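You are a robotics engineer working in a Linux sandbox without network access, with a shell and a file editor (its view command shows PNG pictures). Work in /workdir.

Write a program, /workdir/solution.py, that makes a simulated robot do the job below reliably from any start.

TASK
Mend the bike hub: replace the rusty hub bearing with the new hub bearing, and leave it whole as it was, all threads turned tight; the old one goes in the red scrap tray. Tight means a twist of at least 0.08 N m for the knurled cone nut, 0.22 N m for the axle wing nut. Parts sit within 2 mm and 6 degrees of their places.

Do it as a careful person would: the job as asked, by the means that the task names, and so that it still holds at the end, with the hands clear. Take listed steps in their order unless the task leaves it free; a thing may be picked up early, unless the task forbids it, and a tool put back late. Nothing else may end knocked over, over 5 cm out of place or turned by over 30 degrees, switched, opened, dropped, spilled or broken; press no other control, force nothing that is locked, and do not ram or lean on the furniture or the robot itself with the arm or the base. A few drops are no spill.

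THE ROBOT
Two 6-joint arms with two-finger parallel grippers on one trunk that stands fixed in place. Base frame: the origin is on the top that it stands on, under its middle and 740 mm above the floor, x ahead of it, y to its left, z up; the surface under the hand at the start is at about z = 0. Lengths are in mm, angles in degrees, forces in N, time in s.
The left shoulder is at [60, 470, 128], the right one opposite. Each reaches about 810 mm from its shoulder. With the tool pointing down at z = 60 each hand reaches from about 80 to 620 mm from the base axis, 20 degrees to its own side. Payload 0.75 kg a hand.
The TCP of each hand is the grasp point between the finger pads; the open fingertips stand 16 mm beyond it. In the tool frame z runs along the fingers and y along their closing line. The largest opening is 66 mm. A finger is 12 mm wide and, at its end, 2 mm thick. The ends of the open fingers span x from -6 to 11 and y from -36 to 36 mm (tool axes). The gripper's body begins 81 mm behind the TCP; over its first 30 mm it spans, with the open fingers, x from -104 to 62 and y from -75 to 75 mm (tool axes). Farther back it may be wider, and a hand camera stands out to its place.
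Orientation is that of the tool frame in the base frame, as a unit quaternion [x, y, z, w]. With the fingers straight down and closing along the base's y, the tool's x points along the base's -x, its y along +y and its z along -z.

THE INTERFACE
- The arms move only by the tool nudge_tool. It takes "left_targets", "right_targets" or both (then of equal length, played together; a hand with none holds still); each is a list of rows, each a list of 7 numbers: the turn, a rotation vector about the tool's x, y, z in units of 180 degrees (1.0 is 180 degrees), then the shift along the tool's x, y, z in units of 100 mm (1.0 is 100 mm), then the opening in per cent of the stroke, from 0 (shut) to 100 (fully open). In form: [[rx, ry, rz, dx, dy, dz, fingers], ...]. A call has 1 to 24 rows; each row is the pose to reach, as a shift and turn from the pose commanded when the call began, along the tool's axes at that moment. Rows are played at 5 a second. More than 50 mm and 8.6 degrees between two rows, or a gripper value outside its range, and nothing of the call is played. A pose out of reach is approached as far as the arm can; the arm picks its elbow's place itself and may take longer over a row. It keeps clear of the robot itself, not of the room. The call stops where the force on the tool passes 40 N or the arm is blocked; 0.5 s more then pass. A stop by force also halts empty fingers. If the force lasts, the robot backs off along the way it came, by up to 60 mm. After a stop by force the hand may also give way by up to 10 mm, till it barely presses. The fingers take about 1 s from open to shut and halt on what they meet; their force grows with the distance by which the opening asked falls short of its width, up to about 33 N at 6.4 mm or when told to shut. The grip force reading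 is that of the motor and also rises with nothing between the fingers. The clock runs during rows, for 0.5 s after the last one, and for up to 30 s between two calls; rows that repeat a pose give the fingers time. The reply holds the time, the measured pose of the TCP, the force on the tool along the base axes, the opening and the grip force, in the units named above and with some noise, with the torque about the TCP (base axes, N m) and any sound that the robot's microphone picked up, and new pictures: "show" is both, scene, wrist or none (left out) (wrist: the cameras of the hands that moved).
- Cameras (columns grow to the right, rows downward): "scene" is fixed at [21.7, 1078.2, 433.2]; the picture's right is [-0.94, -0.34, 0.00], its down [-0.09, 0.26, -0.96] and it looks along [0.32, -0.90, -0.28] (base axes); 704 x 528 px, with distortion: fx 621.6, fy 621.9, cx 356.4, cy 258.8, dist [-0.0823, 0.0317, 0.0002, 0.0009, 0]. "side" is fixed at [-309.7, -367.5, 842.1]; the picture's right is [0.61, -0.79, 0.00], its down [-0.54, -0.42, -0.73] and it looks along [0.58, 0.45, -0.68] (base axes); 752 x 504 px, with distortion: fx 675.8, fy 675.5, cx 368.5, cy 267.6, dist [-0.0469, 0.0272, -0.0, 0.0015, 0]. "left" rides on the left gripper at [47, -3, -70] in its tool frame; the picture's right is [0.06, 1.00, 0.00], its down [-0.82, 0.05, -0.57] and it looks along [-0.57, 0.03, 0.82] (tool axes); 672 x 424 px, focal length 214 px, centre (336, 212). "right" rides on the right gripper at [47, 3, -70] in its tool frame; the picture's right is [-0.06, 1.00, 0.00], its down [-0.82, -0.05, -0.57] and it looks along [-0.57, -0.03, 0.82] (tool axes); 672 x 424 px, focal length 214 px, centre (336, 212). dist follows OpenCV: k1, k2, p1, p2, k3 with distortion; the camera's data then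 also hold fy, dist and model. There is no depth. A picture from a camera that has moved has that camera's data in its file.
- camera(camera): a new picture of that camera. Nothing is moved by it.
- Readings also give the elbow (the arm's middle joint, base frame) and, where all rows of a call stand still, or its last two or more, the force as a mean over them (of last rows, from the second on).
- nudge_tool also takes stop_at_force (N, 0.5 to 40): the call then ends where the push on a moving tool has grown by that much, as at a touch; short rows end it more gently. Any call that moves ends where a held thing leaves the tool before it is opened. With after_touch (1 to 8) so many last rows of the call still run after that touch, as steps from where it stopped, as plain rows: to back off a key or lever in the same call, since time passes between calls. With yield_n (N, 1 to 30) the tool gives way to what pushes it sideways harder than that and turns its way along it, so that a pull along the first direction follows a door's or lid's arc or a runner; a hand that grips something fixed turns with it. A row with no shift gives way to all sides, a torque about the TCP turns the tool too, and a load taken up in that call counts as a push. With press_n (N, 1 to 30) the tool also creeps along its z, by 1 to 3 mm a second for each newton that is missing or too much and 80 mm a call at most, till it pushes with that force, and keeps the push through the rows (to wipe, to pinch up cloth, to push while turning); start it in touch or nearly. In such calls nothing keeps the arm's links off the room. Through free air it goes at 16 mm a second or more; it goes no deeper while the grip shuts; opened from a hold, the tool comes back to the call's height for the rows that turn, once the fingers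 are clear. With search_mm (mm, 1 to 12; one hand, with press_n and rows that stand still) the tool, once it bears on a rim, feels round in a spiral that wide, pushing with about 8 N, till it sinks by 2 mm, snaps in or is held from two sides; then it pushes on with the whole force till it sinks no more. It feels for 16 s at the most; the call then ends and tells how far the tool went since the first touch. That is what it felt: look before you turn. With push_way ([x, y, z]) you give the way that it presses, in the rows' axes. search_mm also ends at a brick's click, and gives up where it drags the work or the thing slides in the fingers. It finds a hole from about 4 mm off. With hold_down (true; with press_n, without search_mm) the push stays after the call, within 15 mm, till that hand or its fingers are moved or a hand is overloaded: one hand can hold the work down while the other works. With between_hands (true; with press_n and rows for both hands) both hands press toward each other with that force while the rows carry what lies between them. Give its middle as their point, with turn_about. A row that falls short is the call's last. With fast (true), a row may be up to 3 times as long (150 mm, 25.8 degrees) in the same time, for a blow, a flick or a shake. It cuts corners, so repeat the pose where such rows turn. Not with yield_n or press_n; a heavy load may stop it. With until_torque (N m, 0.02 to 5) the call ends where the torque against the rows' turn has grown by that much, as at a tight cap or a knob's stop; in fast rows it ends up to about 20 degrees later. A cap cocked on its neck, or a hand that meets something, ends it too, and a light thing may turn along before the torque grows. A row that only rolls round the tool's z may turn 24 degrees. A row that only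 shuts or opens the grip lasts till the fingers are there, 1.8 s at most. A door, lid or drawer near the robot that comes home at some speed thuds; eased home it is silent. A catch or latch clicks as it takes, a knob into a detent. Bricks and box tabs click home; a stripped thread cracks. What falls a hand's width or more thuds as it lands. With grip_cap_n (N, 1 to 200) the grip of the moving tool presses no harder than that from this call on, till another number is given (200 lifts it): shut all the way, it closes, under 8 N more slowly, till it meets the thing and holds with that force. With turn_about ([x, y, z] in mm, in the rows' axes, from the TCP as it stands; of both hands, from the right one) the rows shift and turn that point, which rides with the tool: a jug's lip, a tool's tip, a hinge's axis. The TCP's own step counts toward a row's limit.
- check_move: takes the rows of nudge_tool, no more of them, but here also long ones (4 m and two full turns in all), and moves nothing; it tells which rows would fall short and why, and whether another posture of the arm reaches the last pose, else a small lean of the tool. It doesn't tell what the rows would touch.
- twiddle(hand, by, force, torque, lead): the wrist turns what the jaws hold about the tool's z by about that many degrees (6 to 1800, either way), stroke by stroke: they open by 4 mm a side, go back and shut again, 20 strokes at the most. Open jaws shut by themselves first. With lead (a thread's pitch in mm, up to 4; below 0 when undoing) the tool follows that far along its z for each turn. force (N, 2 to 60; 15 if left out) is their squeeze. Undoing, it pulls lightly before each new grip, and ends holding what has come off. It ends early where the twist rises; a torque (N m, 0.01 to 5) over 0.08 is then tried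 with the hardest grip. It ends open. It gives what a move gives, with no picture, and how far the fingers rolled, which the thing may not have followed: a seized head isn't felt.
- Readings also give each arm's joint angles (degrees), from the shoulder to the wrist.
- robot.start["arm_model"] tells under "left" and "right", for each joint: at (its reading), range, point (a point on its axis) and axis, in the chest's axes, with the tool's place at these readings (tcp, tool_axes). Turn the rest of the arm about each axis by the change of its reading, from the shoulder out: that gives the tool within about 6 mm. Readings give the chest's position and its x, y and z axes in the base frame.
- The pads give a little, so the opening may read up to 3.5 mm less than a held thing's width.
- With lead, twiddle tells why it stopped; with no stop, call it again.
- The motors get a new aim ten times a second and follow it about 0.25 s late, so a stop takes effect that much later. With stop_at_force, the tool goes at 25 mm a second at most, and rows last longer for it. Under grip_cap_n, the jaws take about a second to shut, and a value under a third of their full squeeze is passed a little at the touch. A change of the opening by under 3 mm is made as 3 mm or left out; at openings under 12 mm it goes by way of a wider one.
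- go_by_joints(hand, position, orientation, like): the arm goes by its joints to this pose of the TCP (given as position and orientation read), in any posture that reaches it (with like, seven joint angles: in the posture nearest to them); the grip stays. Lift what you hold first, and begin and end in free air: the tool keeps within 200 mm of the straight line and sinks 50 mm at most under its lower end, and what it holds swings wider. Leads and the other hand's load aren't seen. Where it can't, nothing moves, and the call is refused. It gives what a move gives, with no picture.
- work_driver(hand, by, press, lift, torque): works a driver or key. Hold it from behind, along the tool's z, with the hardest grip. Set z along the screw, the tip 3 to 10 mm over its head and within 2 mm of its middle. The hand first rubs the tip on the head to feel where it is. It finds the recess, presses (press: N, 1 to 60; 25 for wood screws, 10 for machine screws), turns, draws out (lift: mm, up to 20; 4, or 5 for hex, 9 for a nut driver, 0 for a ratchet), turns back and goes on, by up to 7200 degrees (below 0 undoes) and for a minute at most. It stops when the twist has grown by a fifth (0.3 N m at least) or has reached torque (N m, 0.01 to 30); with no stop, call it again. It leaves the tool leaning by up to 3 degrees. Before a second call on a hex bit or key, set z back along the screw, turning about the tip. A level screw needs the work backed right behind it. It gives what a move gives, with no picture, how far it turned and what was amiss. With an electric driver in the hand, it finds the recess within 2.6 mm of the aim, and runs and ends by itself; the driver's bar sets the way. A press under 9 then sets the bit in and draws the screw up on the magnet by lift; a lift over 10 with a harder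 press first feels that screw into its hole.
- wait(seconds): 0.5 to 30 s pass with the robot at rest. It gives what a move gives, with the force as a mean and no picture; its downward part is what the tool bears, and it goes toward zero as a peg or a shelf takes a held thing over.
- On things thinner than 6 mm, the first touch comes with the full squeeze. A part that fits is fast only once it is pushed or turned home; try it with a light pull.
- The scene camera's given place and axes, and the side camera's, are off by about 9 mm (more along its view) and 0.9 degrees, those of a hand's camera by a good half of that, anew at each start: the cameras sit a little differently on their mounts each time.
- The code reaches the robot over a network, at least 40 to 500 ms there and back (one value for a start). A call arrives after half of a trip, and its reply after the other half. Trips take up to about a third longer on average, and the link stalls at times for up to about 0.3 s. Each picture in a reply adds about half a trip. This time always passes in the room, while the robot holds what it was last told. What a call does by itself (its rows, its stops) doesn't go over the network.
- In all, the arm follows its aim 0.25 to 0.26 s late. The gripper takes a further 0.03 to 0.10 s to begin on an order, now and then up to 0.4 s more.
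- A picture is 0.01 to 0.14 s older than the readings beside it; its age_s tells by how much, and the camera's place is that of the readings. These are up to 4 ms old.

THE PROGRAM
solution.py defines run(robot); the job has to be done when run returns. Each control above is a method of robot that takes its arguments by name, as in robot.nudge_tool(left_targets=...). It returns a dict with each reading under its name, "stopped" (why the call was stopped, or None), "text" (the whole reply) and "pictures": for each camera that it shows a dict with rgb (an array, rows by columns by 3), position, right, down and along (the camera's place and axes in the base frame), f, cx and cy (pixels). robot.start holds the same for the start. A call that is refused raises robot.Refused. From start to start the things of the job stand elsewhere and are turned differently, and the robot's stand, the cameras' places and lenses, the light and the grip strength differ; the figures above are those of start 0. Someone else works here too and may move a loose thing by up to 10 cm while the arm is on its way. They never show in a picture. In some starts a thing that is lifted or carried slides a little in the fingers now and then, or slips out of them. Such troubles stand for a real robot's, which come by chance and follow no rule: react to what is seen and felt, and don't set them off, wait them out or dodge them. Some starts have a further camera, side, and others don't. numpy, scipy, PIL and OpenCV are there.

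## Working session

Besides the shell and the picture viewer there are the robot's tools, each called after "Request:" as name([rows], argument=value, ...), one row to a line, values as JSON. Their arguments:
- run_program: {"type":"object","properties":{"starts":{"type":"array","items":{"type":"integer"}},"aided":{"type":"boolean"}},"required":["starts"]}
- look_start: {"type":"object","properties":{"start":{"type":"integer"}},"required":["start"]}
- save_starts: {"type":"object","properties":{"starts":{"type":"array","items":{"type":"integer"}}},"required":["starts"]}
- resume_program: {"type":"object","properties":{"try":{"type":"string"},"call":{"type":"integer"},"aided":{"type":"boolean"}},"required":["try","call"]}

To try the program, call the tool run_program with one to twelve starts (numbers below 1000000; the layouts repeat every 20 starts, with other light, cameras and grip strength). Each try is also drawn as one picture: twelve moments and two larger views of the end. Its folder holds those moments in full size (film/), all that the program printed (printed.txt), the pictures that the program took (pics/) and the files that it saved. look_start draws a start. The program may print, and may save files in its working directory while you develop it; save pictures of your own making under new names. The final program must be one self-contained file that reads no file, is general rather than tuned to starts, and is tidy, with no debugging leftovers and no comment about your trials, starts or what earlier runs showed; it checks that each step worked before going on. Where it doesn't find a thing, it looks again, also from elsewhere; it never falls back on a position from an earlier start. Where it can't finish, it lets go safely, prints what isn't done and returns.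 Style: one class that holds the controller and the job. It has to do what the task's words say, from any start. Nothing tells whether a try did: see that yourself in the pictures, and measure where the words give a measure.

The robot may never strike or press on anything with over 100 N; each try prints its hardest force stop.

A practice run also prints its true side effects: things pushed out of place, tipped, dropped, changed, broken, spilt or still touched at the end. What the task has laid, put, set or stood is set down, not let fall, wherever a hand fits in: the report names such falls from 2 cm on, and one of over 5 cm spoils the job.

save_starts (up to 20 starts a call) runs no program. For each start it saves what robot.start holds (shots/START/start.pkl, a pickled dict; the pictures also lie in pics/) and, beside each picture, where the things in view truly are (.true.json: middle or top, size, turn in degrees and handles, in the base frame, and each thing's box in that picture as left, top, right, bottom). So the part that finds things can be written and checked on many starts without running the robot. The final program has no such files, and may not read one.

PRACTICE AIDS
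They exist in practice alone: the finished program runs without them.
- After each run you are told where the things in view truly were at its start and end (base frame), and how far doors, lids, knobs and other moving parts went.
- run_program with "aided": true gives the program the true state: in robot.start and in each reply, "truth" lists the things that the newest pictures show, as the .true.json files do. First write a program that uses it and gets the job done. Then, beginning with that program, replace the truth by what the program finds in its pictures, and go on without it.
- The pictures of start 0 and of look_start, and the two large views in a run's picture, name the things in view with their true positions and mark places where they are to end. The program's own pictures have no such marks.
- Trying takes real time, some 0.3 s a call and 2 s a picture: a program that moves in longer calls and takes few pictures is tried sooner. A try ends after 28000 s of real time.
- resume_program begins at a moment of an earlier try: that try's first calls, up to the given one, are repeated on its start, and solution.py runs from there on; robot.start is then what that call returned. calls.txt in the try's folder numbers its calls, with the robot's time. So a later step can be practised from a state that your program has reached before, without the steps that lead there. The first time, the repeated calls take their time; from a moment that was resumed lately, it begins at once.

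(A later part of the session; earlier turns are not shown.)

```bash
cd /workdir && sed -n 800,1200p dev/job.py
```

```text
    def clear_right_hand(self):
        hand = self.read_pose("right")
        way = hand[:3, :3].T @ (RIGHT_HAND_REST - hand[:3, 3])
        if np.linalg.norm(way) > 60:
            shifts = np.linspace(0, way, min(int(np.linalg.norm(way) / 40) + 2, 25))[1:]
            self.robot.nudge_tool(right_targets=[[0, 0, 0, *(shift / 100), 100] for shift in shifts])

    # ------------------------------------------------------------ seeing

    def look(self):
        self.play([self.order], free=False, show="wrist")
        kept = np.exp(-np.abs((self.joints - self.filtered_at) / [20, 20, 20, 20, 20, 90]).sum())
        fade = np.ones(len(SPREAD))
        fade[LOCAL] = kept
        self.state, self.cover = self.state * fade, self.cover * np.outer(fade, fade)
        self.cover[LOCAL, LOCAL] += np.diag(SPREAD[LOCAL] ** 2) * (1.05 - kept ** 2)
        self.filtered_at = self.joints
        return self.last_view()

    def last_view(self):
        """The newest picture, with the pixels that the fingers leave clear."""
        view = make_view(self.reply["pictures"]["left"], self.joints, self.gap)
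        covered = np.zeros(view.soft.shape[:2], np.uint8)
        corners = np.array([(8, 1.3, 16), (7.5, 0, 16), (-1.9, 0, 16), (-27, 7, -55), (-27, 40, -55), (19, 27, -40), (17, 5, -40)])
        for side in (-1, 1):
            points = apply(inverse(self.mount()), (corners + [0, view.gap / 2, 0]) * [1, side, 1])
            cv2.fillConvexPoly(covered, cv2.convexHull(np.clip(project(view, points), -5e3, 5e3).astype(np.int32)), 1)
        covered[[0, -1]] = covered[:, [0, -1]] = 1
        view.clear = cv2.dilate(covered, np.ones((7, 7), np.uint8)) == 0
        return view

    def outline(self, view, shape, screens=()):
        """A function from a frame in the camera's to the edges of a shape there that nothing hides."""
        def edges(frame):
            points, sides = shape_edges(shape, inverse(frame)[:3, 3])
            shown = sample(view, view.clear, apply(frame, points))
            for screen, screen_frame in screens:
                back = inverse(screen_frame)
                shown &= ~hidden(screen, apply(back @ frame, points), back[:3, 3], 1.0)
            return points[shown], sides[shown]
        return edges

    def calibrate(self, view, outline, placed, guess=None, spans=(5, 3, 2)):
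        """Updates the filter from a model whose frame in the camera's is placed(state)."""
        frame = placed(self.state)
        slopes = np.stack([step_of(inverse(frame) @ placed(self.state + d)) * 1e3 for d in np.eye(len(SPREAD)) * 1e-3], 1)
        cover = slopes @ self.cover @ slopes.T
        step, gained, share = fit_edges(view, outline, frame, cover, guess, spans)
        self.note("calibrate", step, share)
        if share < 0.6:
            return False
        gain = self.cover @ slopes.T @ np.linalg.inv(cover)
        self.state = self.state + gain @ step
        self.cover = self.cover - gain @ (cover - np.linalg.inv(gained + np.linalg.inv(cover))) @ gain.T
        return True

    def see_fingers(self, view, reach=0):
        edges = finger_edges(view.gap)
        shifts = lattice(around(reach, 1), around(reach, 1), around(reach, 1.5))
        guess = best_placing(view, lambda frame: edges, [inverse(self.mount())], shifts)
        return self.calibrate(view, lambda frame: edges, lambda state: inverse(self.mount(state)), guess)

    def hub_frame(self, state=None):
        x, y, turn = (self.state if state is None else state)[HUB]
        return upright(x, y, 0, turn)

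    def hub_shape(self, without=None):
        shape = list(STAND)
        for name, height in self.stack.items():
            if name != without and not (name in BEARINGS and "shell" in self.stack):
                known = name in self.turns and name == list(self.stack)[-1]
                shape += moved(PARTS[name].shape if known else PARTS[name].plain,
                               self.turns[name] - self.state[HUB][2] if known else 0, height)
        return shape

    def see_hub(self, view, reach=0, guess=None):
        def placed(state):
            return self.in_camera(view, self.hub_frame(state), state)
        screens = [(PARTS[self.held].shape, inverse(self.mount()) @ self.grasp)] if self.held else []
        outline, frame = self.outline(view, self.hub_shape(), screens), placed(self.state)
        if reach:
            shifts = lattice(around(reach, 1), around(reach, 1), [0]) @ frame[:3, :3].T
            guess = best_placing(view, outline, [frame], shifts)
        return self.calibrate(view, outline, placed, guess)

    def painted(self, view, name, frame):
        """The share of the part's top that has its colour, of what is in sight."""
        colour, radius, height = PARTS[name].paint
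        points = apply(frame, polar(radius, np.arange(0, 360, 15), height))
        return sample(view, view.colours[colour] | view.colours["glare"], points).sum() / max(sample(view, view.clear, points).sum(), 6)

    def match(self, view, name, frame, shifts, spread, screens=(), trust=0.0):
        """Seeks a part near a frame of the room, in any turn; `trust` favours the frame's own turn.

        Returns how well it fits and its frame.
        """
        outline, seen = self.outline(view, PARTS[name].shape, screens), self.in_camera(view, frame)
        shifts, leaning = shifts @ seen[:3, :3].T, lean_of(frame) > 0.1
        for span, step in PARTS[name].turn_steps or [(0, 1)]:
            turns = around(span / 2, step)
            seen = best_placing(view, outline, [seen @ upright(turn=turn) for turn in turns], shifts,
                                favours=1 + trust * (np.abs(turns) < 13))
            shifts = np.zeros((1, 3))
        spread = np.array([*spread, 3 if PARTS[name].turn_steps else 0.01])
        step, _, share = fit_edges(view, outline, seen, np.diag(spread ** 2))
        seen = seen @ nudge(step)
        frame = inverse(self.in_camera(view)) @ seen
        self.note("match", name, frame[:3, 3], turn_of(frame), step, share, self.painted(view, name, seen))
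        return share * (self.painted(view, name, seen) > 0.4), frame if leaning else upright(*frame[:3, 3], turn_of(frame))

    def see_loose(self, view, name, reach=4, least=0.6):
        """Checks that a part lies where it is believed to, and refines that place."""
        frame, fit = self.loose[name], 0
        if lean_of(frame) < 40:
            fit, seen = self.match(view, name, frame, flat_grid(reach, 0.8), LOOSE_SPREAD, trust=TRUST)
        if fit <= least and lean_of(frame) > 0.1:
            least = 0.15
            fit, seen = self.fit_silhouette([view], name, apply(frame, PARTS[name].middle), [frame[:3, :3]], reach)
        if fit > least:
            self.loose[name] = seen
        return fit > least

    def see_on_axle(self, view, name, low, high):
        """Checks that a part is the top one on the axle, between two heights, and notes its height and turn."""
        shifts = lattice(around(1, 1), around(1, 1), around((high - low) / 2, 1))
        share, frame = self.match(view, name, upright(*self.axle, (low + high) / 2, self.turns.get(name, 0)), shifts,
                                  (1, 1, 2, 0.3, 0.3), [(AXLE, self.in_camera(view, self.hub_frame()))], TRUST * (name in self.turns))
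        if share > 0.55:
            self.turns[name] = turn_of(frame)
            self.first_turns.setdefault(name, self.turns[name])
            return frame[2, 3]
        return None

    def see_held(self, view, name):
        """Measures how the part sits in the fingers; if it is not where it was, seeks it where it may have slid."""
        camera = self.mount()
        outline, frame = self.outline(view, PARTS[name].shape), inverse(camera) @ self.first_grasp
        spin_spread = 3 if PARTS[name].turn_steps else 0.01
        step, _, share = fit_edges(view, outline, frame, np.diag(np.square([1, 1, 0.8, 1, 1, spin_spread])))
        self.note("held", name, (camera @ frame @ nudge(step))[:3, 3], step, share, self.gap)
        if share < 0.72 or np.linalg.norm(step[:3]) > 1.5:
            pad = pose((2, 0, 12))
            frames = [inverse(camera) @ pad @ nudge([0, 0, 0, 0, lean, 0]) @ inverse(pad) @ self.first_grasp for lean in around(24, 4)]
            frames = [frame for frame in frames if inverse(frame)[2, 3] > PARTS[name].height + 14] or [frame]
            slid = best_placing(view, outline, frames, lattice(around(8, 0.8), [0], around(8, 0.8)) @ camera[:3, :3])
            further, _, better = fit_edges(view, outline, slid, np.diag(np.square([1.5, 1.5, 1.5, 1.5, 1.5, spin_spread])))
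            self.note("held wide", (camera @ slid @ nudge(further))[:3, 3], step_of(inverse(frame) @ slid @ nudge(further)), better)
            if better > max(share + 0.14, 0.65):
                frame, step, share = slid, further, better
                self.first_grasp = camera @ frame @ nudge(step)
        if share > 0.5:
            self.grasp = camera @ frame @ nudge(step)
        return share > 0.5

    # ------------------------------------------------------------ finding

    def gold_spots(self, view):
        """Where the cone nut may be: gold patches of its size, with table round them."""
        count, _, stats, centres = cv2.connectedComponentsWithStats(
            cv2.morphologyEx((view.colours["gold"] & view.clear).astype(np.uint8), cv2.MORPH_CLOSE, np.ones((9, 9))))
        camera, spots = inverse(self.in_camera(view)), []
        for (_, _, wide, tall, area), centre in zip(stats[1:], centres[1:]):
            ray = camera[:3, :3] @ [*((centre - view.centre) / view.f), 1]
            depth = (PARTS["cone"].seat + 8 - camera[2, 3]) / min(ray[2], -1e-3)
            spot = camera[:3, 3] + ray * depth
            ground = self.in_camera(view, upright(*spot[:2]))
            table = sample(view, view.colours["table"], apply(ground, polar(90, np.arange(0, 360, 10), 0))).mean()
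            if 25 < max(wide, tall) * depth / view.f < 75 and table > 0.3:
                spots.append((area * table, spot[:2]))
        return [spot for _, spot in sorted(spots, key=lambda found: -found[0])]

    def lock_on_hub(self, view, spot):
        """Finds the nuts and the stand's plate apart, as the camera's lean is still unknown, and then the whole."""
        frame, kept = self.in_camera(view, upright(*spot)), self.state.copy()
        flat = frame[:3, :3].T
        nuts = [body for name in ("cone", "spacer", "wing") for body in moved(PARTS[name].plain, 0, PARTS[name].seat)]
        gold = self.outline(view, CONE_PAINT, [(nuts[1:], frame)])
        top = best_placing(view, self.outline(view, nuts), [frame], flat_grid(18, 1) @ flat, ("gold", gold))
        screens = [(self.hub_shape()[len(STAND):], top)]
        blue = self.outline(view, PLATE_PAINT, screens)
        plate = best_placing(view, self.outline(view, FOOT, screens), [top @ upright(turn=turn) for turn in around(90, 5)],
                             flat_grid(20, 1.6) @ flat, ("blue", blue))
        for colour, points in (("gold", apply(top, gold(frame)[0])), ("blue", apply(plate, blue(plate)[0]))):
            if sample(view, view.colours[colour], points).sum() < max(8, 0.6 * len(points)):
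                return False
        lean = np.cross(UP, unit(apply(inverse(plate) @ top, UP * 140)))
        foot = inverse(self.in_camera(view)) @ plate
        self.state[HUB] = *foot[:2, 3], turn_of(foot)
        if not self.see_hub(view, guess=plate @ pose(turn=rot(lean))):
            self.state = kept
        return self.state is not kept

    def find_hub(self):
        for place in SURVEY_PLACES:
            view = self.look_down_on(place, height=330)
            if view:
                self.see_fingers(view)
                if any(self.lock_on_hub(view, spot) for spot in self.gold_spots(view)[:4]):
                    return view
        raise RuntimeError("the hub was not found")

    def evidence(self, view, name):
        """1 where a pixel speaks for the part, -1 against it, and 0 where known or bulkier things account for it."""
        if name in view.evidence:
            return view.evidence[name]
        this, colours = PARTS[name], view.colours
        colour = this.paint[0]
        things = [(self.hub_shape(name)[0 if colour == "blue" else 2:], self.hub_frame())]
        things += [(PARTS[key].shape, frame) for key, frame in self.loose.items() if key != name]
        lumps = [apply(self.in_camera(view, frame), lump) for shape, frame in things for lump in lumps_of(shape)]
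        known = silhouette([project(view, lump) for lump in lumps if lump[:, 2].min() > 10], 0, view.clear.shape[::-1])
        known = cv2.dilate(known, np.ones((3, 3))) > 0
        own = colours[colour] | (colours["grey"] | colours["glare"]) * (colour != "rust")
        weight = np.where(own, 1, 0.6 if colour == "grey" else 0.2)
        weight = np.where(colours["table"] | colours["worn"], np.interp(colours["light"], (-1.5, -1, -0.3), (1, 0, -1)), weight)
        weight = np.where(known, np.interp(colours["light"], (-0.9, 0), (0.5, -0.5)) * this.dark, weight)
        for other in ("red", "blue", "gold"):
            if other != colour:
                weight[colours[other] & (colours["light"] > -1.2) & (known | (other != "gold"))] = -1
        if colour == "gold":
            weight = np.where(colours["gold"], 1, np.minimum(weight, -0.4))
        girth = 1.3 * this.girth * view.f / max(inverse(self.in_camera(view))[2, 3] - 130, 70)
        core = cv2.distanceTransform((weight > -0.5).astype(np.uint8), cv2.DIST_L2, 3) > girth
        bulky = cv2.distanceTransform((~core).astype(np.uint8), cv2.DIST_L2, 3) < girth + 2
        view.evidence[name] = (np.minimum(weight, ~bulky | known) * view.clear).astype(np.float32)
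        return view.evidence[name]

    def patch_votes(self, views, name, points):
        """How much the views show a patch of the part's colour and size at each point."""
        votes, sizes = np.zeros(len(points)), np.geomspace(2, 32, 5)
        for view in views:
            evidence, seen = self.evidence(view, name), apply(self.in_camera(view), points)
            size = np.abs(np.log(0.6 * PARTS[name].radius * view.f / np.maximum(seen[:, 2:], 1) / sizes)).argmin(1)
            for index, blur in enumerate(sizes):
                patches = np.subtract(*(cv2.GaussianBlur(evidence, (0, 0), blur * wider) for wider in (1, 2.2)))
                votes[size == index] += sample(view, patches, seen[size == index])
        return votes / len(views)

    def likely_places(self, views, name):
        """Places on the table or the hub at which the views agree on the part; beside fixed things, only new ones."""
        levels, on_hub = np.arange(24) * MAP_STEP[2] + 5, np.linalg.norm(MAP_CELLS - self.axle, axis=2) < 36
        open_ground = (ndimage.minimum_filter(self.heights, 5) < 48) & (np.linalg.norm(MAP_CELLS - self.pivots[0][:2], axis=2) < REACH)
        perched = on_hub[..., None] & (levels > min(PARTS[name].seat, 110) - 12)
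        possible = open_ground[..., None] & (perched | (levels < 46))
        points, votes = np.argwhere(possible) * MAP_STEP + MAP_START + UP * 5, np.zeros(possible.shape)
        found, beside = self.patch_votes(views, name, points), self.beside_fixed(points)
        if beside.any():
            found[beside] -= 1.5 * np.maximum(self.patch_votes(self.first_views, name, points[beside]), 0)
        votes[possible] = found
        peaks = np.argwhere((votes == ndimage.maximum_filter(votes, (9, 9, 5))) & (votes > 0.06))
        return peaks[np.argsort(-votes[tuple(peaks.T)])][:7] * MAP_STEP + MAP_START + UP * 5

    def beside_fixed(self, points):
        return np.zeros(len(points), bool) if self.fixed_rooms is None else self.room_at(self.fixed_rooms, points) < 22

    def in_sight(self, view, name, place):
        """Whether neither the fingers nor the hub hide a place from a view."""
        hub = inverse(self.hub_frame())
        eye = apply(hub, inverse(self.in_camera(view))[:3, 3])
        screened = place[2] < 100 and hidden(self.hub_shape(name), apply(hub, place[None]), eye)[0]
        return sample(view, view.clear, apply(self.in_camera(view), place)) and not screened

    def fit_silhouette(self, views, name, middle, turns, reach, axes=()):
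        """Of some turns of a part near a place, refines the one that suits the views best about some axes.

        Returns its score and its frame. Each view may shift the silhouette; the rays through it give the place.
        """
        this = PARTS[name]
        seen = [(view, self.evidence(view, name), self.in_camera(view)) for view in views if self.in_sight(view, name, middle)]

        def best_of(turns, middle, blur, reach):
            fits = [[place_silhouette(view, evidence, this, camera @ pose(middle - turn @ this.middle, turn), blur, reach)
                     for view, evidence, camera in seen] for turn in turns]
            scores = [sum(score for score, _ in fit) / max(len(seen), min(len(views), 1.5)) for fit in fits]
            best, normal, move = np.argmax(scores), np.diag([0.01, 0.01, 100 if len(seen) == 1 else 0.01]), np.zeros(3)
            for (score, shift), (view, _, camera) in zip(fits[best], seen):
                ray = unit(camera[:3, :3].T @ [*((project(view, apply(camera, middle)) + shift - view.centre) / view.f), 1])
                across = (np.eye(3) - np.outer(ray, ray)) * max(score, 0) ** 2
                normal, move = normal + across, move + across @ (inverse(camera)[:3, 3] - middle)
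            return scores[best], turns[best], middle + np.linalg.solve(normal, move)

        _, turn, middle = best_of(turns, middle, 3, reach)
        for step in (10, 10, 5, 2.5) if len(axes) else (0,):
            tips = [np.zeros(3)] + [np.radians(step) * way * axis for axis in axes for way in (-1, 1)]
            score, turn, middle = best_of([rot(tip) @ turn for tip in tips], middle, 2, 5)
        frame = pose(middle - turn @ this.middle, turn)
        if this.two_faced and frame[2, 2] < -0.01:
            frame = frame @ pose(2 * this.middle, FINGERS_DOWN)
        return score, frame

    def lay_out(self, views, name, place, reach):
        """How the part may lie at a place: a score and a frame for each way, the best first.

        On the table it lies in one of a few ways and at a known height; any other way has to fit clearly better.
        """
        this, fits = PARTS[name], []
        for lean in this.leans + (None,):
            turns = all_turns(this) if lean is None else turns_at(this, [lean])
            score, frame = self.fit_silhouette(views, name, place, turns, reach, np.eye(3) if lean is None else [UP] * (len(turns) > 1))
            middle, bottom = apply(frame, this.middle), self.bottom_of(name, frame)
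            floor = self.floor_at(middle) if lean is not None else np.clip(bottom, 0, self.floor_at(middle))
            if np.linalg.norm(middle[:2] - self.axle) < 33 and bottom > 20:
                floor = min(bottom, AXLE_TIP)
            propped = np.linalg.norm(middle[:2] - self.axle) < 90 or self.over_tray(middle, this.radius)
            score -= 0.012 * np.clip(abs(bottom - floor) - 2, 0, 20) + (0.03 if propped else 0.08) * (lean is None)
            fits.append((score, raised(frame, floor - bottom)))
        self.note("lay", name, middle, np.array([fit[0] for fit in fits]), lean_of(frame), bottom)
        return sorted(fits, key=lambda fit: -fit[0])

    def floor_at(self, place):
        """The height of what a thing lies on there: the stand's plate, the tray or the table."""
        if (np.abs(apply(inverse(self.hub_frame()), place)[:2]) < STAND[0]["outline"][0]).all():
            return STAND[0]["high"]
        return TRAY.floor * self.over_tray(place)

    def over_tray(self, place, margin=0.0):
        return self.tray is not None and (np.abs(apply(inverse(self.tray), place)[:2]) < TRAY.half + margin).all()

    @staticmethod
    def bottom_of(name, frame):
        return apply(frame, np.vstack(PARTS[name].lumps))[:, 2].min()

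    def spot_part(self, views, name):
        """Where the part may be, the likeliest first: scores and places."""
        this, spots = PARTS[name], []
        for place in self.likely_places(views, name):
            score, frame = self.lay_out(views, name, place, max(12, 0.8 * this.radius))[0]
            middle = apply(frame, this.middle)
            if self.beside_fixed(middle[None])[0]:
                score -= max(self.fit_silhouette(self.first_views, name, middle, [frame[:3, :3]], 4)[0], 0)
            if np.linalg.norm(middle - self.pivots[0]) < REACH and all(np.linalg.norm(middle - other) > 12 for _, other in spots):
                spots.append((score, middle))
        return sorted(spots, key=lambda spot: -spot[0])

    def see_standing(self, views, name, place, least):
        """Checks whether the part stands upright on the table near a place; if so, notes where."""
        fits = [self.match(view, name, upright(*place[:2]), flat_grid(8, 1), LOOSE_SPREAD) for view in views]
        share, frame = max(fits, key=lambda fit: fit[0])
        if share > least:
            self.loose[name] = frame
        return share > least

    def look_closely(self, name, place):
        """Slanting views of a place from three sides, from as near as there is room."""
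        views, rooms, hub, shape = [], self.room_map(), inverse(self.hub_frame()), self.hub_shape(name)[len(FOOT):]
        for side in (-110, 0, 110):
            choices = lattice(around(45, 15), (0, 15, 30), (50, 80, 120))
            turns = [hand_turn(self.outward(place) + side + aside, tilt) for aside, tilt, _ in choices]
            targets = [pose(place + UP * 12 - turn[:, 2] * (far + PARTS[name].height / 2), turn) for turn, far in zip(turns, choices[:, 2])]
            eyes = [apply(hub, (target @ self.mount())[:3, 3]) for target in targets]
            screened = np.array([place[2] < 100 and hidden(shape, apply(hub, place[None]), eye, 12)[0] for eye in eyes])
            target, _ = self.roomiest(targets, 66, rooms, np.abs(choices - (0, 15, 0)) @ (0.05, 0.3, 0.2) + 40 * screened, least=8)
            if target is not None:
                self.travel(target, 66)
                views.append(self.look())
        return views

    def match_askew(self, view, name, middle):
        """Seeks a part that hangs askew round the axle by its edges. Returns how well it fits and its frame."""
        this, room, screens = PARTS[name], self.in_camera(view), [(AXLE, self.in_camera(view, self.hub_frame()))]
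        frames = [room @ pose(middle - turn @ this.middle, turn @ spin(by))
                  for turn in turns_at(this, (14, 28), 10) for by in (0, 5.6, 11.2, 16.9)]
        guess = best_placing(view, self.outline(view, this.shape, screens), frames, flat_grid(9, 1) @ room[:3, :3].T)
        return self.match(view, name, inverse(room) @ guess, flat_grid(0, 1), (3, 3, 3, 5, 5), screens)

    def identify(self, views, name, place):
        """How the part lies at a place, by close views of it: a score and a frame."""
        this, fits = PARTS[name], self.lay_out(views, name, place, 18)
        score, frame = next(fit for fit in fits if lean_of(fit[1]) < 0.1)
        by_edges = [[self.match(view, name, frame, flat_grid(5, 1), LOOSE_SPREAD) for view in views]]
        if name == "sprocket" and place[2] > 100:
            by_edges.append([self.match_askew(view, name, np.r_[self.axle, 130]) for view in views[:3]])
        for edges in by_edges:
            share, best = max(edges, key=lambda fit: fit[0])
            agreed = [share for share, other in edges if np.linalg.norm((other - best)[:2, 3]) < 4]
            if share > 0.6:
                fits.append((score + 0.5 * max(np.mean(sorted(agreed + [0])[-2:]) - 0.55, 0.01), best))
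            self.note("edges", np.array([share for share, _ in edges]), np.array([lean_of(other) for _, other in edges]), np.array([other[:3, 3] - best[:3, 3] for _, other in edges]).ravel())
        return max(fits, key=lambda fit: fit[0])

    def doubt(self, place):
        """How much less a place counts for having been tried in vain."""
        return 0.1 * sum(np.linalg.norm(place[:2] - other) < 25 for other in self.doubted)

    def find_part(self, name, near):
        """Seeks a part, however it lies: first near a place, then all over the table."""
        self.loose.pop(name, None)
        merit, best, aside = -np.inf, None, 35 * (self.failures % 3 - 1)
        for places, sides in (([near], (-110, 0, 110)), (SURVEY_PLACES, (-80, 80))):
            views = list(filter(None, [self.look_down_on(place, side + aside) for place in places for side in sides]))
            spots = sorted(self.spot_part(views, name) if views else [], key=lambda spot: self.doubt(spot[1]) - spot[0])
            for promise, place in spots[:3]:
                if promise < max(0.1, merit - 0.15) or (best is not None and np.linalg.norm(place - middle) < 15):
                    continue
                close = self.look_closely(name, place)
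                score, frame = self.identify(close + views * (len(close) < 2), name, place)
                self.note("identified", name, apply(frame, PARTS[name].middle), lean_of(frame), promise, score)
                score = min(score, promise + 0.3) + 0.1 * (frame[2, 3] > 100)
                if score > 0.2 and score - self.doubt(place) > merit:
                    merit, best, middle = score - self.doubt(place), frame, apply(frame, PARTS[name].middle)
            if merit > 0.32:
```

```bash
cd /workdir && sed -n 1200,1600p dev/job.py
```

```text
            if merit > 0.32:
                break
        if best is None:
            raise RuntimeError(f"the {PARTS[name].label} was not found")
        self.loose[name] = best

    def spot_tray(self, views):
        """Finds the tray as the red oblong of the right size."""
        points = np.dstack([MAP_CELLS, np.full(MAP_SIZE[:2], TRAY.rim - 3)])
        red, table = (np.any([sample(view, view.colours[colour], apply(self.in_camera(view), points)) for view in views], 0)
                      for colour in ("red", "table"))
        labels, count = ndimage.label(ndimage.binary_opening(red & ~table, iterations=2))
        for label in range(1, count + 1):
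            centre, sides, turn = cv2.minAreaRect(MAP_CELLS[labels == label].astype(np.float32))
            self.note("tray", centre, sides, turn)
            if np.abs(np.sort(sides)[::-1] - TRAY.half * 2).max() < 22:
                self.tray = upright(*centre, 0, turn + 90 * (sides[0] < sides[1]))
                return True
        return False

    # ------------------------------------------------------------ room to move

    def map_heights(self, views):
        """Whatever lies in front of bare table or tray in some view is free; the rest may be taken."""
        self.heights = np.full(MAP_SIZE[:2], MAP_STEP[2] * MAP_SIZE[2])
        for view in views:
            bare = ndimage.binary_closing(view.colours["table"] | view.colours["red"], iterations=2)
            for height in np.arange(MAP_SIZE[2]) * MAP_STEP[2]:
                open_cells = self.heights > height
                points = np.c_[MAP_CELLS[open_cells], np.full(open_cells.sum(), height)]
                self.heights[open_cells] = np.where(sample(view, bare, apply(self.in_camera(view), points)), height, self.heights[open_cells])
        self.clear_map(self.axle, 72)

    def clear_map(self, place, radius):
        """Takes a known thing out of the map of heights."""
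        self.heights = ndimage.grey_opening(self.heights * (np.linalg.norm(MAP_CELLS - place, axis=2) > radius), (4, 4))

    def raise_overhangs(self):
        """What adjoins a tall thing may be its overhang, and so counts as tall; not so the trunk and the arm's foot."""
        labels, _ = ndimage.label((self.heights > 0) & (np.linalg.norm(MAP_CELLS, axis=2) > 75))
        self.heights[np.isin(labels, labels[(self.heights > 200) & (labels > 0)])] = self.heights.max()
        foot = MAP_CELLS - self.pivots[0][:2]
        plate = (np.abs(np.linalg.norm(foot, axis=2) - 97) < 25) & (foot[..., 0] > -70)
        self.heights[plate] = np.minimum(self.heights[plate], 16)

    def room_map(self, without=()):
        """The distance from each cell of space to the nearest thing; within things it is negative."""
        heights = self.heights.astype(float)
        posts = TRUNK + [(frame[:2, 3], PARTS[name].radius, frame[2, 3] + PARTS[name].height)
                         for name, frame in self.loose.items() if name not in without]
        cells = np.dstack([MAP_CELLS, np.zeros(MAP_SIZE[:2])])
        if "hub" not in without:
            posts += [(self.axle, 5, AXLE_TIP)] + [(self.axle, PARTS[name].radius, height + PARTS[name].height)
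                                                   for name, height in self.stack.items()]
            for body in STAND[:2]:
                inside = (np.abs(apply(inverse(self.hub_frame()), cells)[..., :2]) < body["outline"][0] + 1).all(2)
                heights = np.maximum(heights, inside * (body["high"] + 4))
        if self.tray is not None:
            inset = (TRAY.half - np.abs(apply(inverse(self.tray), cells)[..., :2])).min(2)
            heights = np.maximum(heights, ((inset > -3) & ((inset < 8) | ("tray" not in without))) * TRAY.rim)
        for place, radius, top in posts:
            heights = np.maximum(heights, (np.linalg.norm(MAP_CELLS - place, axis=2) < radius + 1) * top)
        free = heights[..., None] <= np.arange(MAP_SIZE[2]) * MAP_STEP[2]
        depth = np.maximum(ndimage.distance_transform_edt(~free, MAP_STEP) - MAP_STEP[0], 0)
        return ndimage.distance_transform_edt(free, MAP_STEP) - depth

    @staticmethod
    def room_at(rooms, points):
        return ndimage.map_coordinates(rooms, ((points - MAP_START) / MAP_STEP).T, order=1, mode="nearest") - 2

    def roomiest(self, targets, openings, rooms, costs=None, moves=((0, 70),), least=-3):
        """Of some poses, the reachable one that leaves the hand most room at least cost; and that room.

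        The arm must also manage each of `moves` from there: a turn about the vertical and a rise.
        """
        hands = {opening: hand_points(opening) for opening in np.unique(openings)}
        room = np.full(len(targets), np.inf)
        for index, (target, opening) in enumerate(zip(targets, np.broadcast_to(openings, len(targets)))):
            for turn, _ in moves:
                hand = apply(pose(target[:3, 3], spin(turn) @ target[:3, :3]), hands[opening])
                room[index] = min(room[index], self.room_at(rooms, hand).min(), 40 * (hand[:, 2].min() - 0.9))
        costs = np.array([0.25 * tilt_of(target) for target in targets] if costs is None else costs, float)
        for index, target in enumerate(targets):
            roll = wrap(turn_of(target) - self.outward(target[:3, 3]) - 100 * self.failures)
            costs[index] += 0.02 * abs(roll) + 0.5 * self.stretch(raised(target, 25))
        patience = 12
        for index in np.argsort(costs - np.minimum(room, 20) - 2 * np.minimum(room, 8) - 10 * np.minimum(room, 2)):
            target = targets[index]
            joints = self.reach(target) if room[index] > least and patience else None
            if joints is None or abs(joints[5]) > ROLL_END + 5 or joints[4] < 28:
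                continue
            onward = [pose(target[:3, 3] + UP * rise, spin(turn) @ target[:3, :3]) for turn, rise in moves]
            if all(self.solve(frame, joints) is not None for frame in onward):
                if self.route(target):
                    return target, room[index]
                patience -= 1
        return None, -9

    @staticmethod
    def grip_pose(name, frame, heading, tilt=0.0, tip=None):
        """The tool's pose for the usual grip; heading and tilt are counted in the part's frame."""
        turn, tip = hand_turn(heading, tilt), PARTS[name].tip if tip is None else tip
        pad = turn @ (0 if PARTS[name].pitch else 2, 0, 12 + min(tip, 0) * 0.8)
        lowest = min((turn @ (x, 0, 16))[2] for x in (-2, 8))
        return frame @ pose((-pad[0], -pad[1], tip - lowest), turn)

    def usual_grips(self, name, tilts, tip=None):
        first, step = PARTS[name].grips
        return [self.grip_pose(name, np.eye(4), heading, tilt, tip) for heading in range(first, first + 360, step) for tilt in tilts]

    def footing(self, name):
        """An upright frame under the middle of a loose part."""
        return upright(*apply(self.loose[name], PARTS[name].middle)[:2], self.bottom_of(name, self.loose[name]))

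    def grips_of(self, name):
        """The ways to take a loose part, each with the tool's pose in the part's frame.

        The usual grip is best. A part that does not stand can be pinched so as to turn it over. Failing both,
        it is taken roughly, from any side, just to bring it to a better place.
        """
        this, frame, (height, offset, width) = PARTS[name], self.loose[name], PARTS[name].pinch
        grips = [SimpleNamespace(kind="usual", tool=tool, width=this.width, opening=this.opening, cost=0)
                 for tool in self.usual_grips(name, GRIP_TILTS, max(this.tip, 1.5))]
        if lean_of(frame) > 0.1:
            grips += [SimpleNamespace(kind="turning", tool=pose(UP * height, hand_turn(heading, tilt)) @ pose((-2.5, offset, -11)),
                                      width=width, opening=min(1.4 * width, width + 16, 66), cost=8)
                      for heading in ((90, 270) if this.winged else range(0, 360, 15)) for tilt in range(-180, 180, 5)]
        for grip in grips:
            slant = 180 - lean_of(grip.tool)
            grip.cost += 0.25 * slant + 2 * max(slant - 46, 0) + 4 * (grip.tool[2, 0] > 0.01) + 12 * (slant > 3 and this.pitch > 0)
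        grips = [grip for grip in grips if (frame @ grip.tool)[2, 2] < -0.6]
        for heading, tilt in lattice(range(0, 360, 15), GRIP_TILTS) if this.winged or lean_of(frame) > 0.1 else ():
            tool = inverse(frame) @ self.grip_pose(name, self.footing(name), heading, tilt, 2.5)
            span = 2 * np.abs(apply(inverse(tool), np.vstack(this.lumps))[:, 1]).max()
            if span < 60:
                grips.append(SimpleNamespace(kind="rough", tool=tool, width=5, opening=min(span + 12, 66), cost=0.25 * abs(tilt)))
        return grips

    def choose_grip(self, name):
        frame, grips = self.loose[name], self.grips_of(name)
        rooms = self.room_map([name] + ["tray"] * bool(self.over_tray(frame[:3, 3])) + ["hub"] * bool(frame[2, 3] > 110))
        for rough, least in ((False, 3), (True, 3), (None, -3 - min(2 * self.failures, 8))):
            chosen = [grip for grip in grips if rough in (None, grip.kind == "rough")]
            targets = [frame @ grip.tool for grip in chosen]
            target, room = self.roomiest(targets, [grip.opening for grip in chosen], rooms, [grip.cost for grip in chosen], least=least)
            if target is not None:
                grip = next(grip for grip, other in zip(chosen, targets) if other is target)
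                self.note("grip", name, grip.kind, turn_of(target), tilt_of(target), 180 - lean_of(grip.tool), room)
                return grip
        raise RuntimeError(f"the {PARTS[name].label} is out of reach")

    def holding_poses(self, place, turns):
        """The tool's poses that hold the part upright at a place, in these turns."""
        return [upright(*place, turn) @ inverse(self.grasp) for turn in turns]

    def standing_poses(self, place, turns):
        """The tool's poses that set the held part down at a place, as upright as the hand's bulk allows.

        If it would not tip onto its foot from there, it is laid on its side instead.
        """
        this = PARTS[self.held]
        tipping = int(np.degrees(np.arctan2(this.radius, this.height / 2)))
        for lean in (*range(0, tipping, 3), *this.leans[1:]):
            leaning = pose(turn=rot(np.radians(lean) * unit(np.cross(-inverse(self.grasp)[:3, 2], UP))))
            leaning = raised(leaning, -self.bottom_of(self.held, leaning))
            hand = apply(leaning @ inverse(self.grasp), hand_points(self.gap))
            if hand[:-40, 2].min() > 6 and (leaning @ inverse(self.grasp))[2, 2] < -0.35:
                break
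        leaning = raised(leaning, max(2 - hand[:, 2].min(), 0))
        return [upright(*place, turn) @ leaning @ inverse(self.grasp) for turn in turns]

    def choose_spot(self):
        """The tool's pose that sets the held part on a free spot of the table."""
        rooms, radius = self.room_map(), PARTS[self.held].radius
        spots = np.c_[lattice(around(320, 16), around(320, 16)) + self.axle, np.zeros(41 ** 2)]
        room = np.minimum(self.room_at(rooms, spots) - radius, spots[:, 0])
        out = np.linalg.norm(spots[:, :2] - self.pivots[0][:2], axis=1)
        score = (np.minimum(room, 50) - 0.2 * np.maximum(np.linalg.norm(spots[:, :2] - self.axle, axis=1), 150)
                 - 0.2 * np.maximum(out, 460) + 0.5 * np.minimum(out, 290))
        score += 0.25 * np.minimum(self.room_at(self.fixed_rooms, spots + UP * 150), 130)
        if "new" in self.loose:
            score += 0.3 * np.minimum(np.linalg.norm(spots - self.loose["new"][:3, 3], axis=1), 130)
        stance = self.standing_poses((0, 0, 0), range(0, 360, 30))
        for index in [index for index in np.argsort(-score) if room[index] > 15][:150]:
            passage = np.linspace((*self.axle, CRUISE_HEIGHT), spots[index] + UP * CRUISE_HEIGHT, 12)[4:]
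            if self.room_at(rooms, passage).min() > 20:
                target, clear = self.roomiest([pose(spots[index]) @ frame for frame in stance], PARTS[self.held].opening, rooms)
                if clear > 18:
                    return target
        raise RuntimeError("there is no free spot on the table")

    # ------------------------------------------------------------ handling

    @property
    def gripped(self):
        return abs(self.gap - self.width) < 4.5

    @property
    def slant(self):
        """The angle between the fingers and the held part's axis."""
        return 180 - lean_of(self.grasp)

    def grip(self, name, frame, width=None):
        """Shuts the fingers on a part that stands at `frame`."""
        self.fingers(0)
        self.width = width or PARTS[name].width
        if width and self.gap > 0.6 * width:
            self.width = self.gap
        if not self.gripped:
            raise RuntimeError(f"the fingers missed the {PARTS[name].label}")
        self.note_grasp(frame)

    def note_grasp(self, frame):
        self.first_grasp = self.grasp = inverse(self.tool) @ frame
        if abs(self.grasp[1, 3]) < 4:
            self.grasp[1, 3] = 0

    def check_grip(self):
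        if not self.gripped:
            raise RuntimeError(f"the {PARTS[self.held].label} slipped out")

    def check_load(self):
        """Looks, and makes sure that the part is still in the fingers. The view tells whether its seat there is known."""
        view = self.look()
        self.check_grip()
        view.sure = abs(self.width - PARTS[self.held].width) < 4.5 and self.slant < 50 and self.see_held(view, self.held)
        return view

    def pick_up(self, name):
        """Takes a loose part. Tells whether it is sure to sit in the usual grip.

        A standing part has to be seen again on the way down. One that lies askew has just been measured from
        several sides, which a single view can refine but not refute.
        """
        if name not in self.loose:
            self.find_part(name, self.tool[:2, 3])
        this, first, grip = PARTS[name], self.loose[name], self.choose_grip(name)

        def target():
            return (self.loose[name] if this.grips[1] > 15 else pose(self.loose[name][:3, 3], first[:3, :3])) @ grip.tool
        self.travel(raised(target(), 35), grip.opening)
        for height, reach in ((4, 9), (0, 4)):
            if not self.see_loose(self.look(), name, reach) and lean_of(first) < 0.1:
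                raise RuntimeError(f"the {this.label} is not where it was")
            if height:
                self.go(raised(target(), height + 1), 10)
                self.settle(raised(target(), height), 1.5, 2, 2)
        self.settle(target(), 1.2, 0.8)
        stands = grip.kind == "usual" and lean_of(first) < 0.1
        self.grip(name, self.footing(name) if grip.kind == "rough" else self.loose[name], None if stands else grip.width)
        self.held = name
        del self.loose[name]
        self.rise(30, 10)
        return self.check_load().sure and grip.kind == "usual"

    def set_down(self, target):
        """Lowers the held part till it stands, lets go and looks at it."""
        name, slant = self.held, self.slant
        self.go(raised(target, 8), 15)
        self.settle(raised(target, 6), 2.5, 3, 2)
        for depth in (0.5, 2.5, 4.5):
            self.go(raised(target, -depth), 3, free=False)
            self.check_grip()
            if self.reply["left_wrist_force"][2] > 10:
                break
        if self.tool[2, 3] > target[2, 3] + 9:
            raise RuntimeError(f"the {PARTS[name].label} met something on its way down")
        frame = self.tool @ self.grasp
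        self.note("set down", name, frame[:3, 3], lean_of(frame), self.reply["left_wrist_force"])
        self.loose[name] = upright(*frame[:2, 3], self.floor_at(frame[:3, 3]), turn_of(frame))
        self.let_go(PARTS[name].opening if slant < 50 else 0)
        if slant > 50:
            self.go(self.tool @ pose((0, 0, -45)), 6, free=False)
        self.rise(35)
        return self.look()

    def park(self):
        """Sets the held part on a free spot. One that was held askew is turned over in steps till it stands."""
        name = self.held
        for _ in range(4):
            target = self.choose_spot()
            self.travel(raised(target, 40))
            self.check_load()
            place = target @ self.first_grasp
            choices = self.standing_poses((*apply(place, PARTS[name].middle)[:2], 0), range(0, 360, 3))
            if self.see_loose(self.set_down(min(choices, key=lambda frame: np.abs(miss_of(frame, target)[3:]).sum())), name, 6, 0.7):
                return
            self.find_part(name, place[:2, 3])
            if lean_of(self.loose[name]) < 0.1:
                return
            self.pick_up(name)
        raise RuntimeError(f"the {PARTS[name].label} does not come to stand")

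    def find_tray(self):
        known = [] if self.tray is None else [self.tray[:2, 3] + offset for offset in ((0, 0), (-20, 90), (60, 0))]
        for place in known + list(SURVEY_PLACES[::-1]):
            view = self.look_down_on(place)
            if view and self.spot_tray([view]):
                return
        raise RuntimeError("the scrap tray was not found")

    def in_tray(self, name):
        return self.over_tray(self.loose[name][:3, 3]) and self.loose[name][2, 3] < 22

    def lay_in_tray(self):
        """Lays the held bearing in the tray."""
        places = apply(self.tray, lattice((0, -25, 25), (0,), (TRAY.floor,)))
        targets = [target for place in places for target in self.standing_poses(place, range(0, 360, 15))]
        target, room = self.roomiest(targets, 40, self.room_map(["tray"]))
        if target is None:
            raise RuntimeError("the scrap tray is out of reach")
        self.note("scrap", target[:3, 3], turn_of(target), room)
        place = target @ self.grasp
        self.travel(raised(target, 45))
        view = self.check_load()
        floor = apply(self.in_camera(view, place), polar(26, np.arange(0, 360, 15), 0))
        if sample(view, view.colours["table"], floor).mean() > 0.1 or not sample(view, view.colours["red"], floor).any():
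            raise RuntimeError("the scrap tray has moved")
        if not self.see_loose(self.set_down(raised(target, place[2, 3] - (target @ self.grasp)[2, 3])), "old", 6, 0.45):
            self.find_part("old", place[:2, 3])
        if not self.in_tray("old"):
            raise RuntimeError("the rusty bearing is not in the tray")

    # ------------------------------------------------------------ at the axle

    def on_axle(self, name):
        return upright(*self.axle, self.stack[name], self.turns.get(name, 0))

    def close_in(self, name, way):
        """Brings the open fingers round the top part; for a nut, with the wrist set for a stroke this way."""
        this = PARTS[name]
        if this.pitch:
            heading, tilt = self.outward(self.axle) - way * (ROLL_END - 2 if this.grips[1] == 15 else 70), 0
        else:
            bearing, rise = name in BEARINGS, AXLE_TIP + 25 - self.stack[name]
            targets = [self.on_axle(name) @ grip for grip in self.usual_grips(name, (38, 32) if bearing else (0,))]
            moves = [(turn, by) for turn in ((-SWING, SWING) if bearing else (0,)) for by in (0, rise)]
            best, room = self.roomiest(targets, this.opening, self.room_map(["hub"]), [-0.4 * tilt_of(t) for t in targets], moves)
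            if best is None:
                raise RuntimeError("the axle is out of reach")
            heading, tilt = turn_of(best), tilt_of(best)
            self.note("grip", name, heading, tilt, room)

        def target():
            frame = self.on_axle(name)
            fitting = wrap(turn_of(frame) + this.grips[0] - heading, this.grips[1]) if this.grips[1] > 15 else 0
            return self.grip_pose(name, pose(frame[:3, 3]), heading + fitting, tilt)
        self.travel(raised(target(), 30), this.opening)
        view = self.look()
        if self.see_on_axle(view, name, self.stack[name], self.stack[name]) is None:
            raise RuntimeError(f"the {this.label} is not on the axle as expected")
        self.see_hub(view)
        if abs(wrap(turn_of(target()) - turn_of(self.tool))) > 20:
            self.travel(raised(target(), 30))
        self.go(raised(target(), 3), 10)
        self.settle(raised(target(), 2), 1.5, 2, 2)
        self.see_hub(self.look())
        self.settle(target(), *((0.8, 0.9) if this.pitch else (1.3, 1.2)))

    def regrip(self, name, back):
        """Opens, rolls back and shuts on the nut again at its present height."""
        self.fingers(PARTS[name].opening)
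        self.roll(back)
        self.settle(self.grip_pose(name, pose(self.on_axle(name)[:3, 3]), turn_of(self.tool)), 1.0, 0.9, 4)
        self.grip(name, self.on_axle(name))

    def pulls_free(self, name):
        """Pulls lightly at the gripped nut and tells whether it comes along; if not, the hand goes back."""
        start, height, gap = self.tool, self.held_height, self.gap
        self.aimed, self.held = self.joints.copy(), None
        for by in (3, 6, 9):
            self.go(raised(start, by), 1.5, free=False)
            self.note("pull", by, self.tool[2, 3] - start[2, 3], self.reply["left_wrist_force"], self.gap)
            if self.gap < gap - 1.2 or self.tool[2, 3] < start[2, 3] + by - 3.8:
                break
        else:
            if self.see_held(self.look(), name) and self.gap > gap - 1.2 and self.held_height > height + 4.5:
                self.held = name
                return True
        if self.gripped:
            self.go(start, 3, free=False)
        return False

    def unscrew(self, name):
        this = PARTS[name]
        self.tight.discard(name)
        for _ in range(int(11 * 360 / this.stroke)):
            angle = min(this.stroke, ROLL_END - self.joints[5])
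            rise = min(this.pitch * angle / 360, this.entry + 0.5 - self.stack[name])
            self.roll(angle, rise)
            self.stack[name] += rise
            self.note("undo", self.stack[name], self.tool[:3, 3] - [*self.axle, 0], self.joints[5], self.reply["left_moment"][2], self.reply["left_wrist_force"], self.gap)
            self.turns[name] = turn_of(self.tool @ self.grasp)
            self.note_grasp(self.on_axle(name))
            if self.stack[name] > this.entry - 0.3 * this.pitch and self.pulls_free(name):
                return
            self.regrip(name, -this.stroke)
        raise RuntimeError(f"the {this.label} does not come off")

    def take_hold(self, name, way=+1):
        self.close_in(name, way)
```

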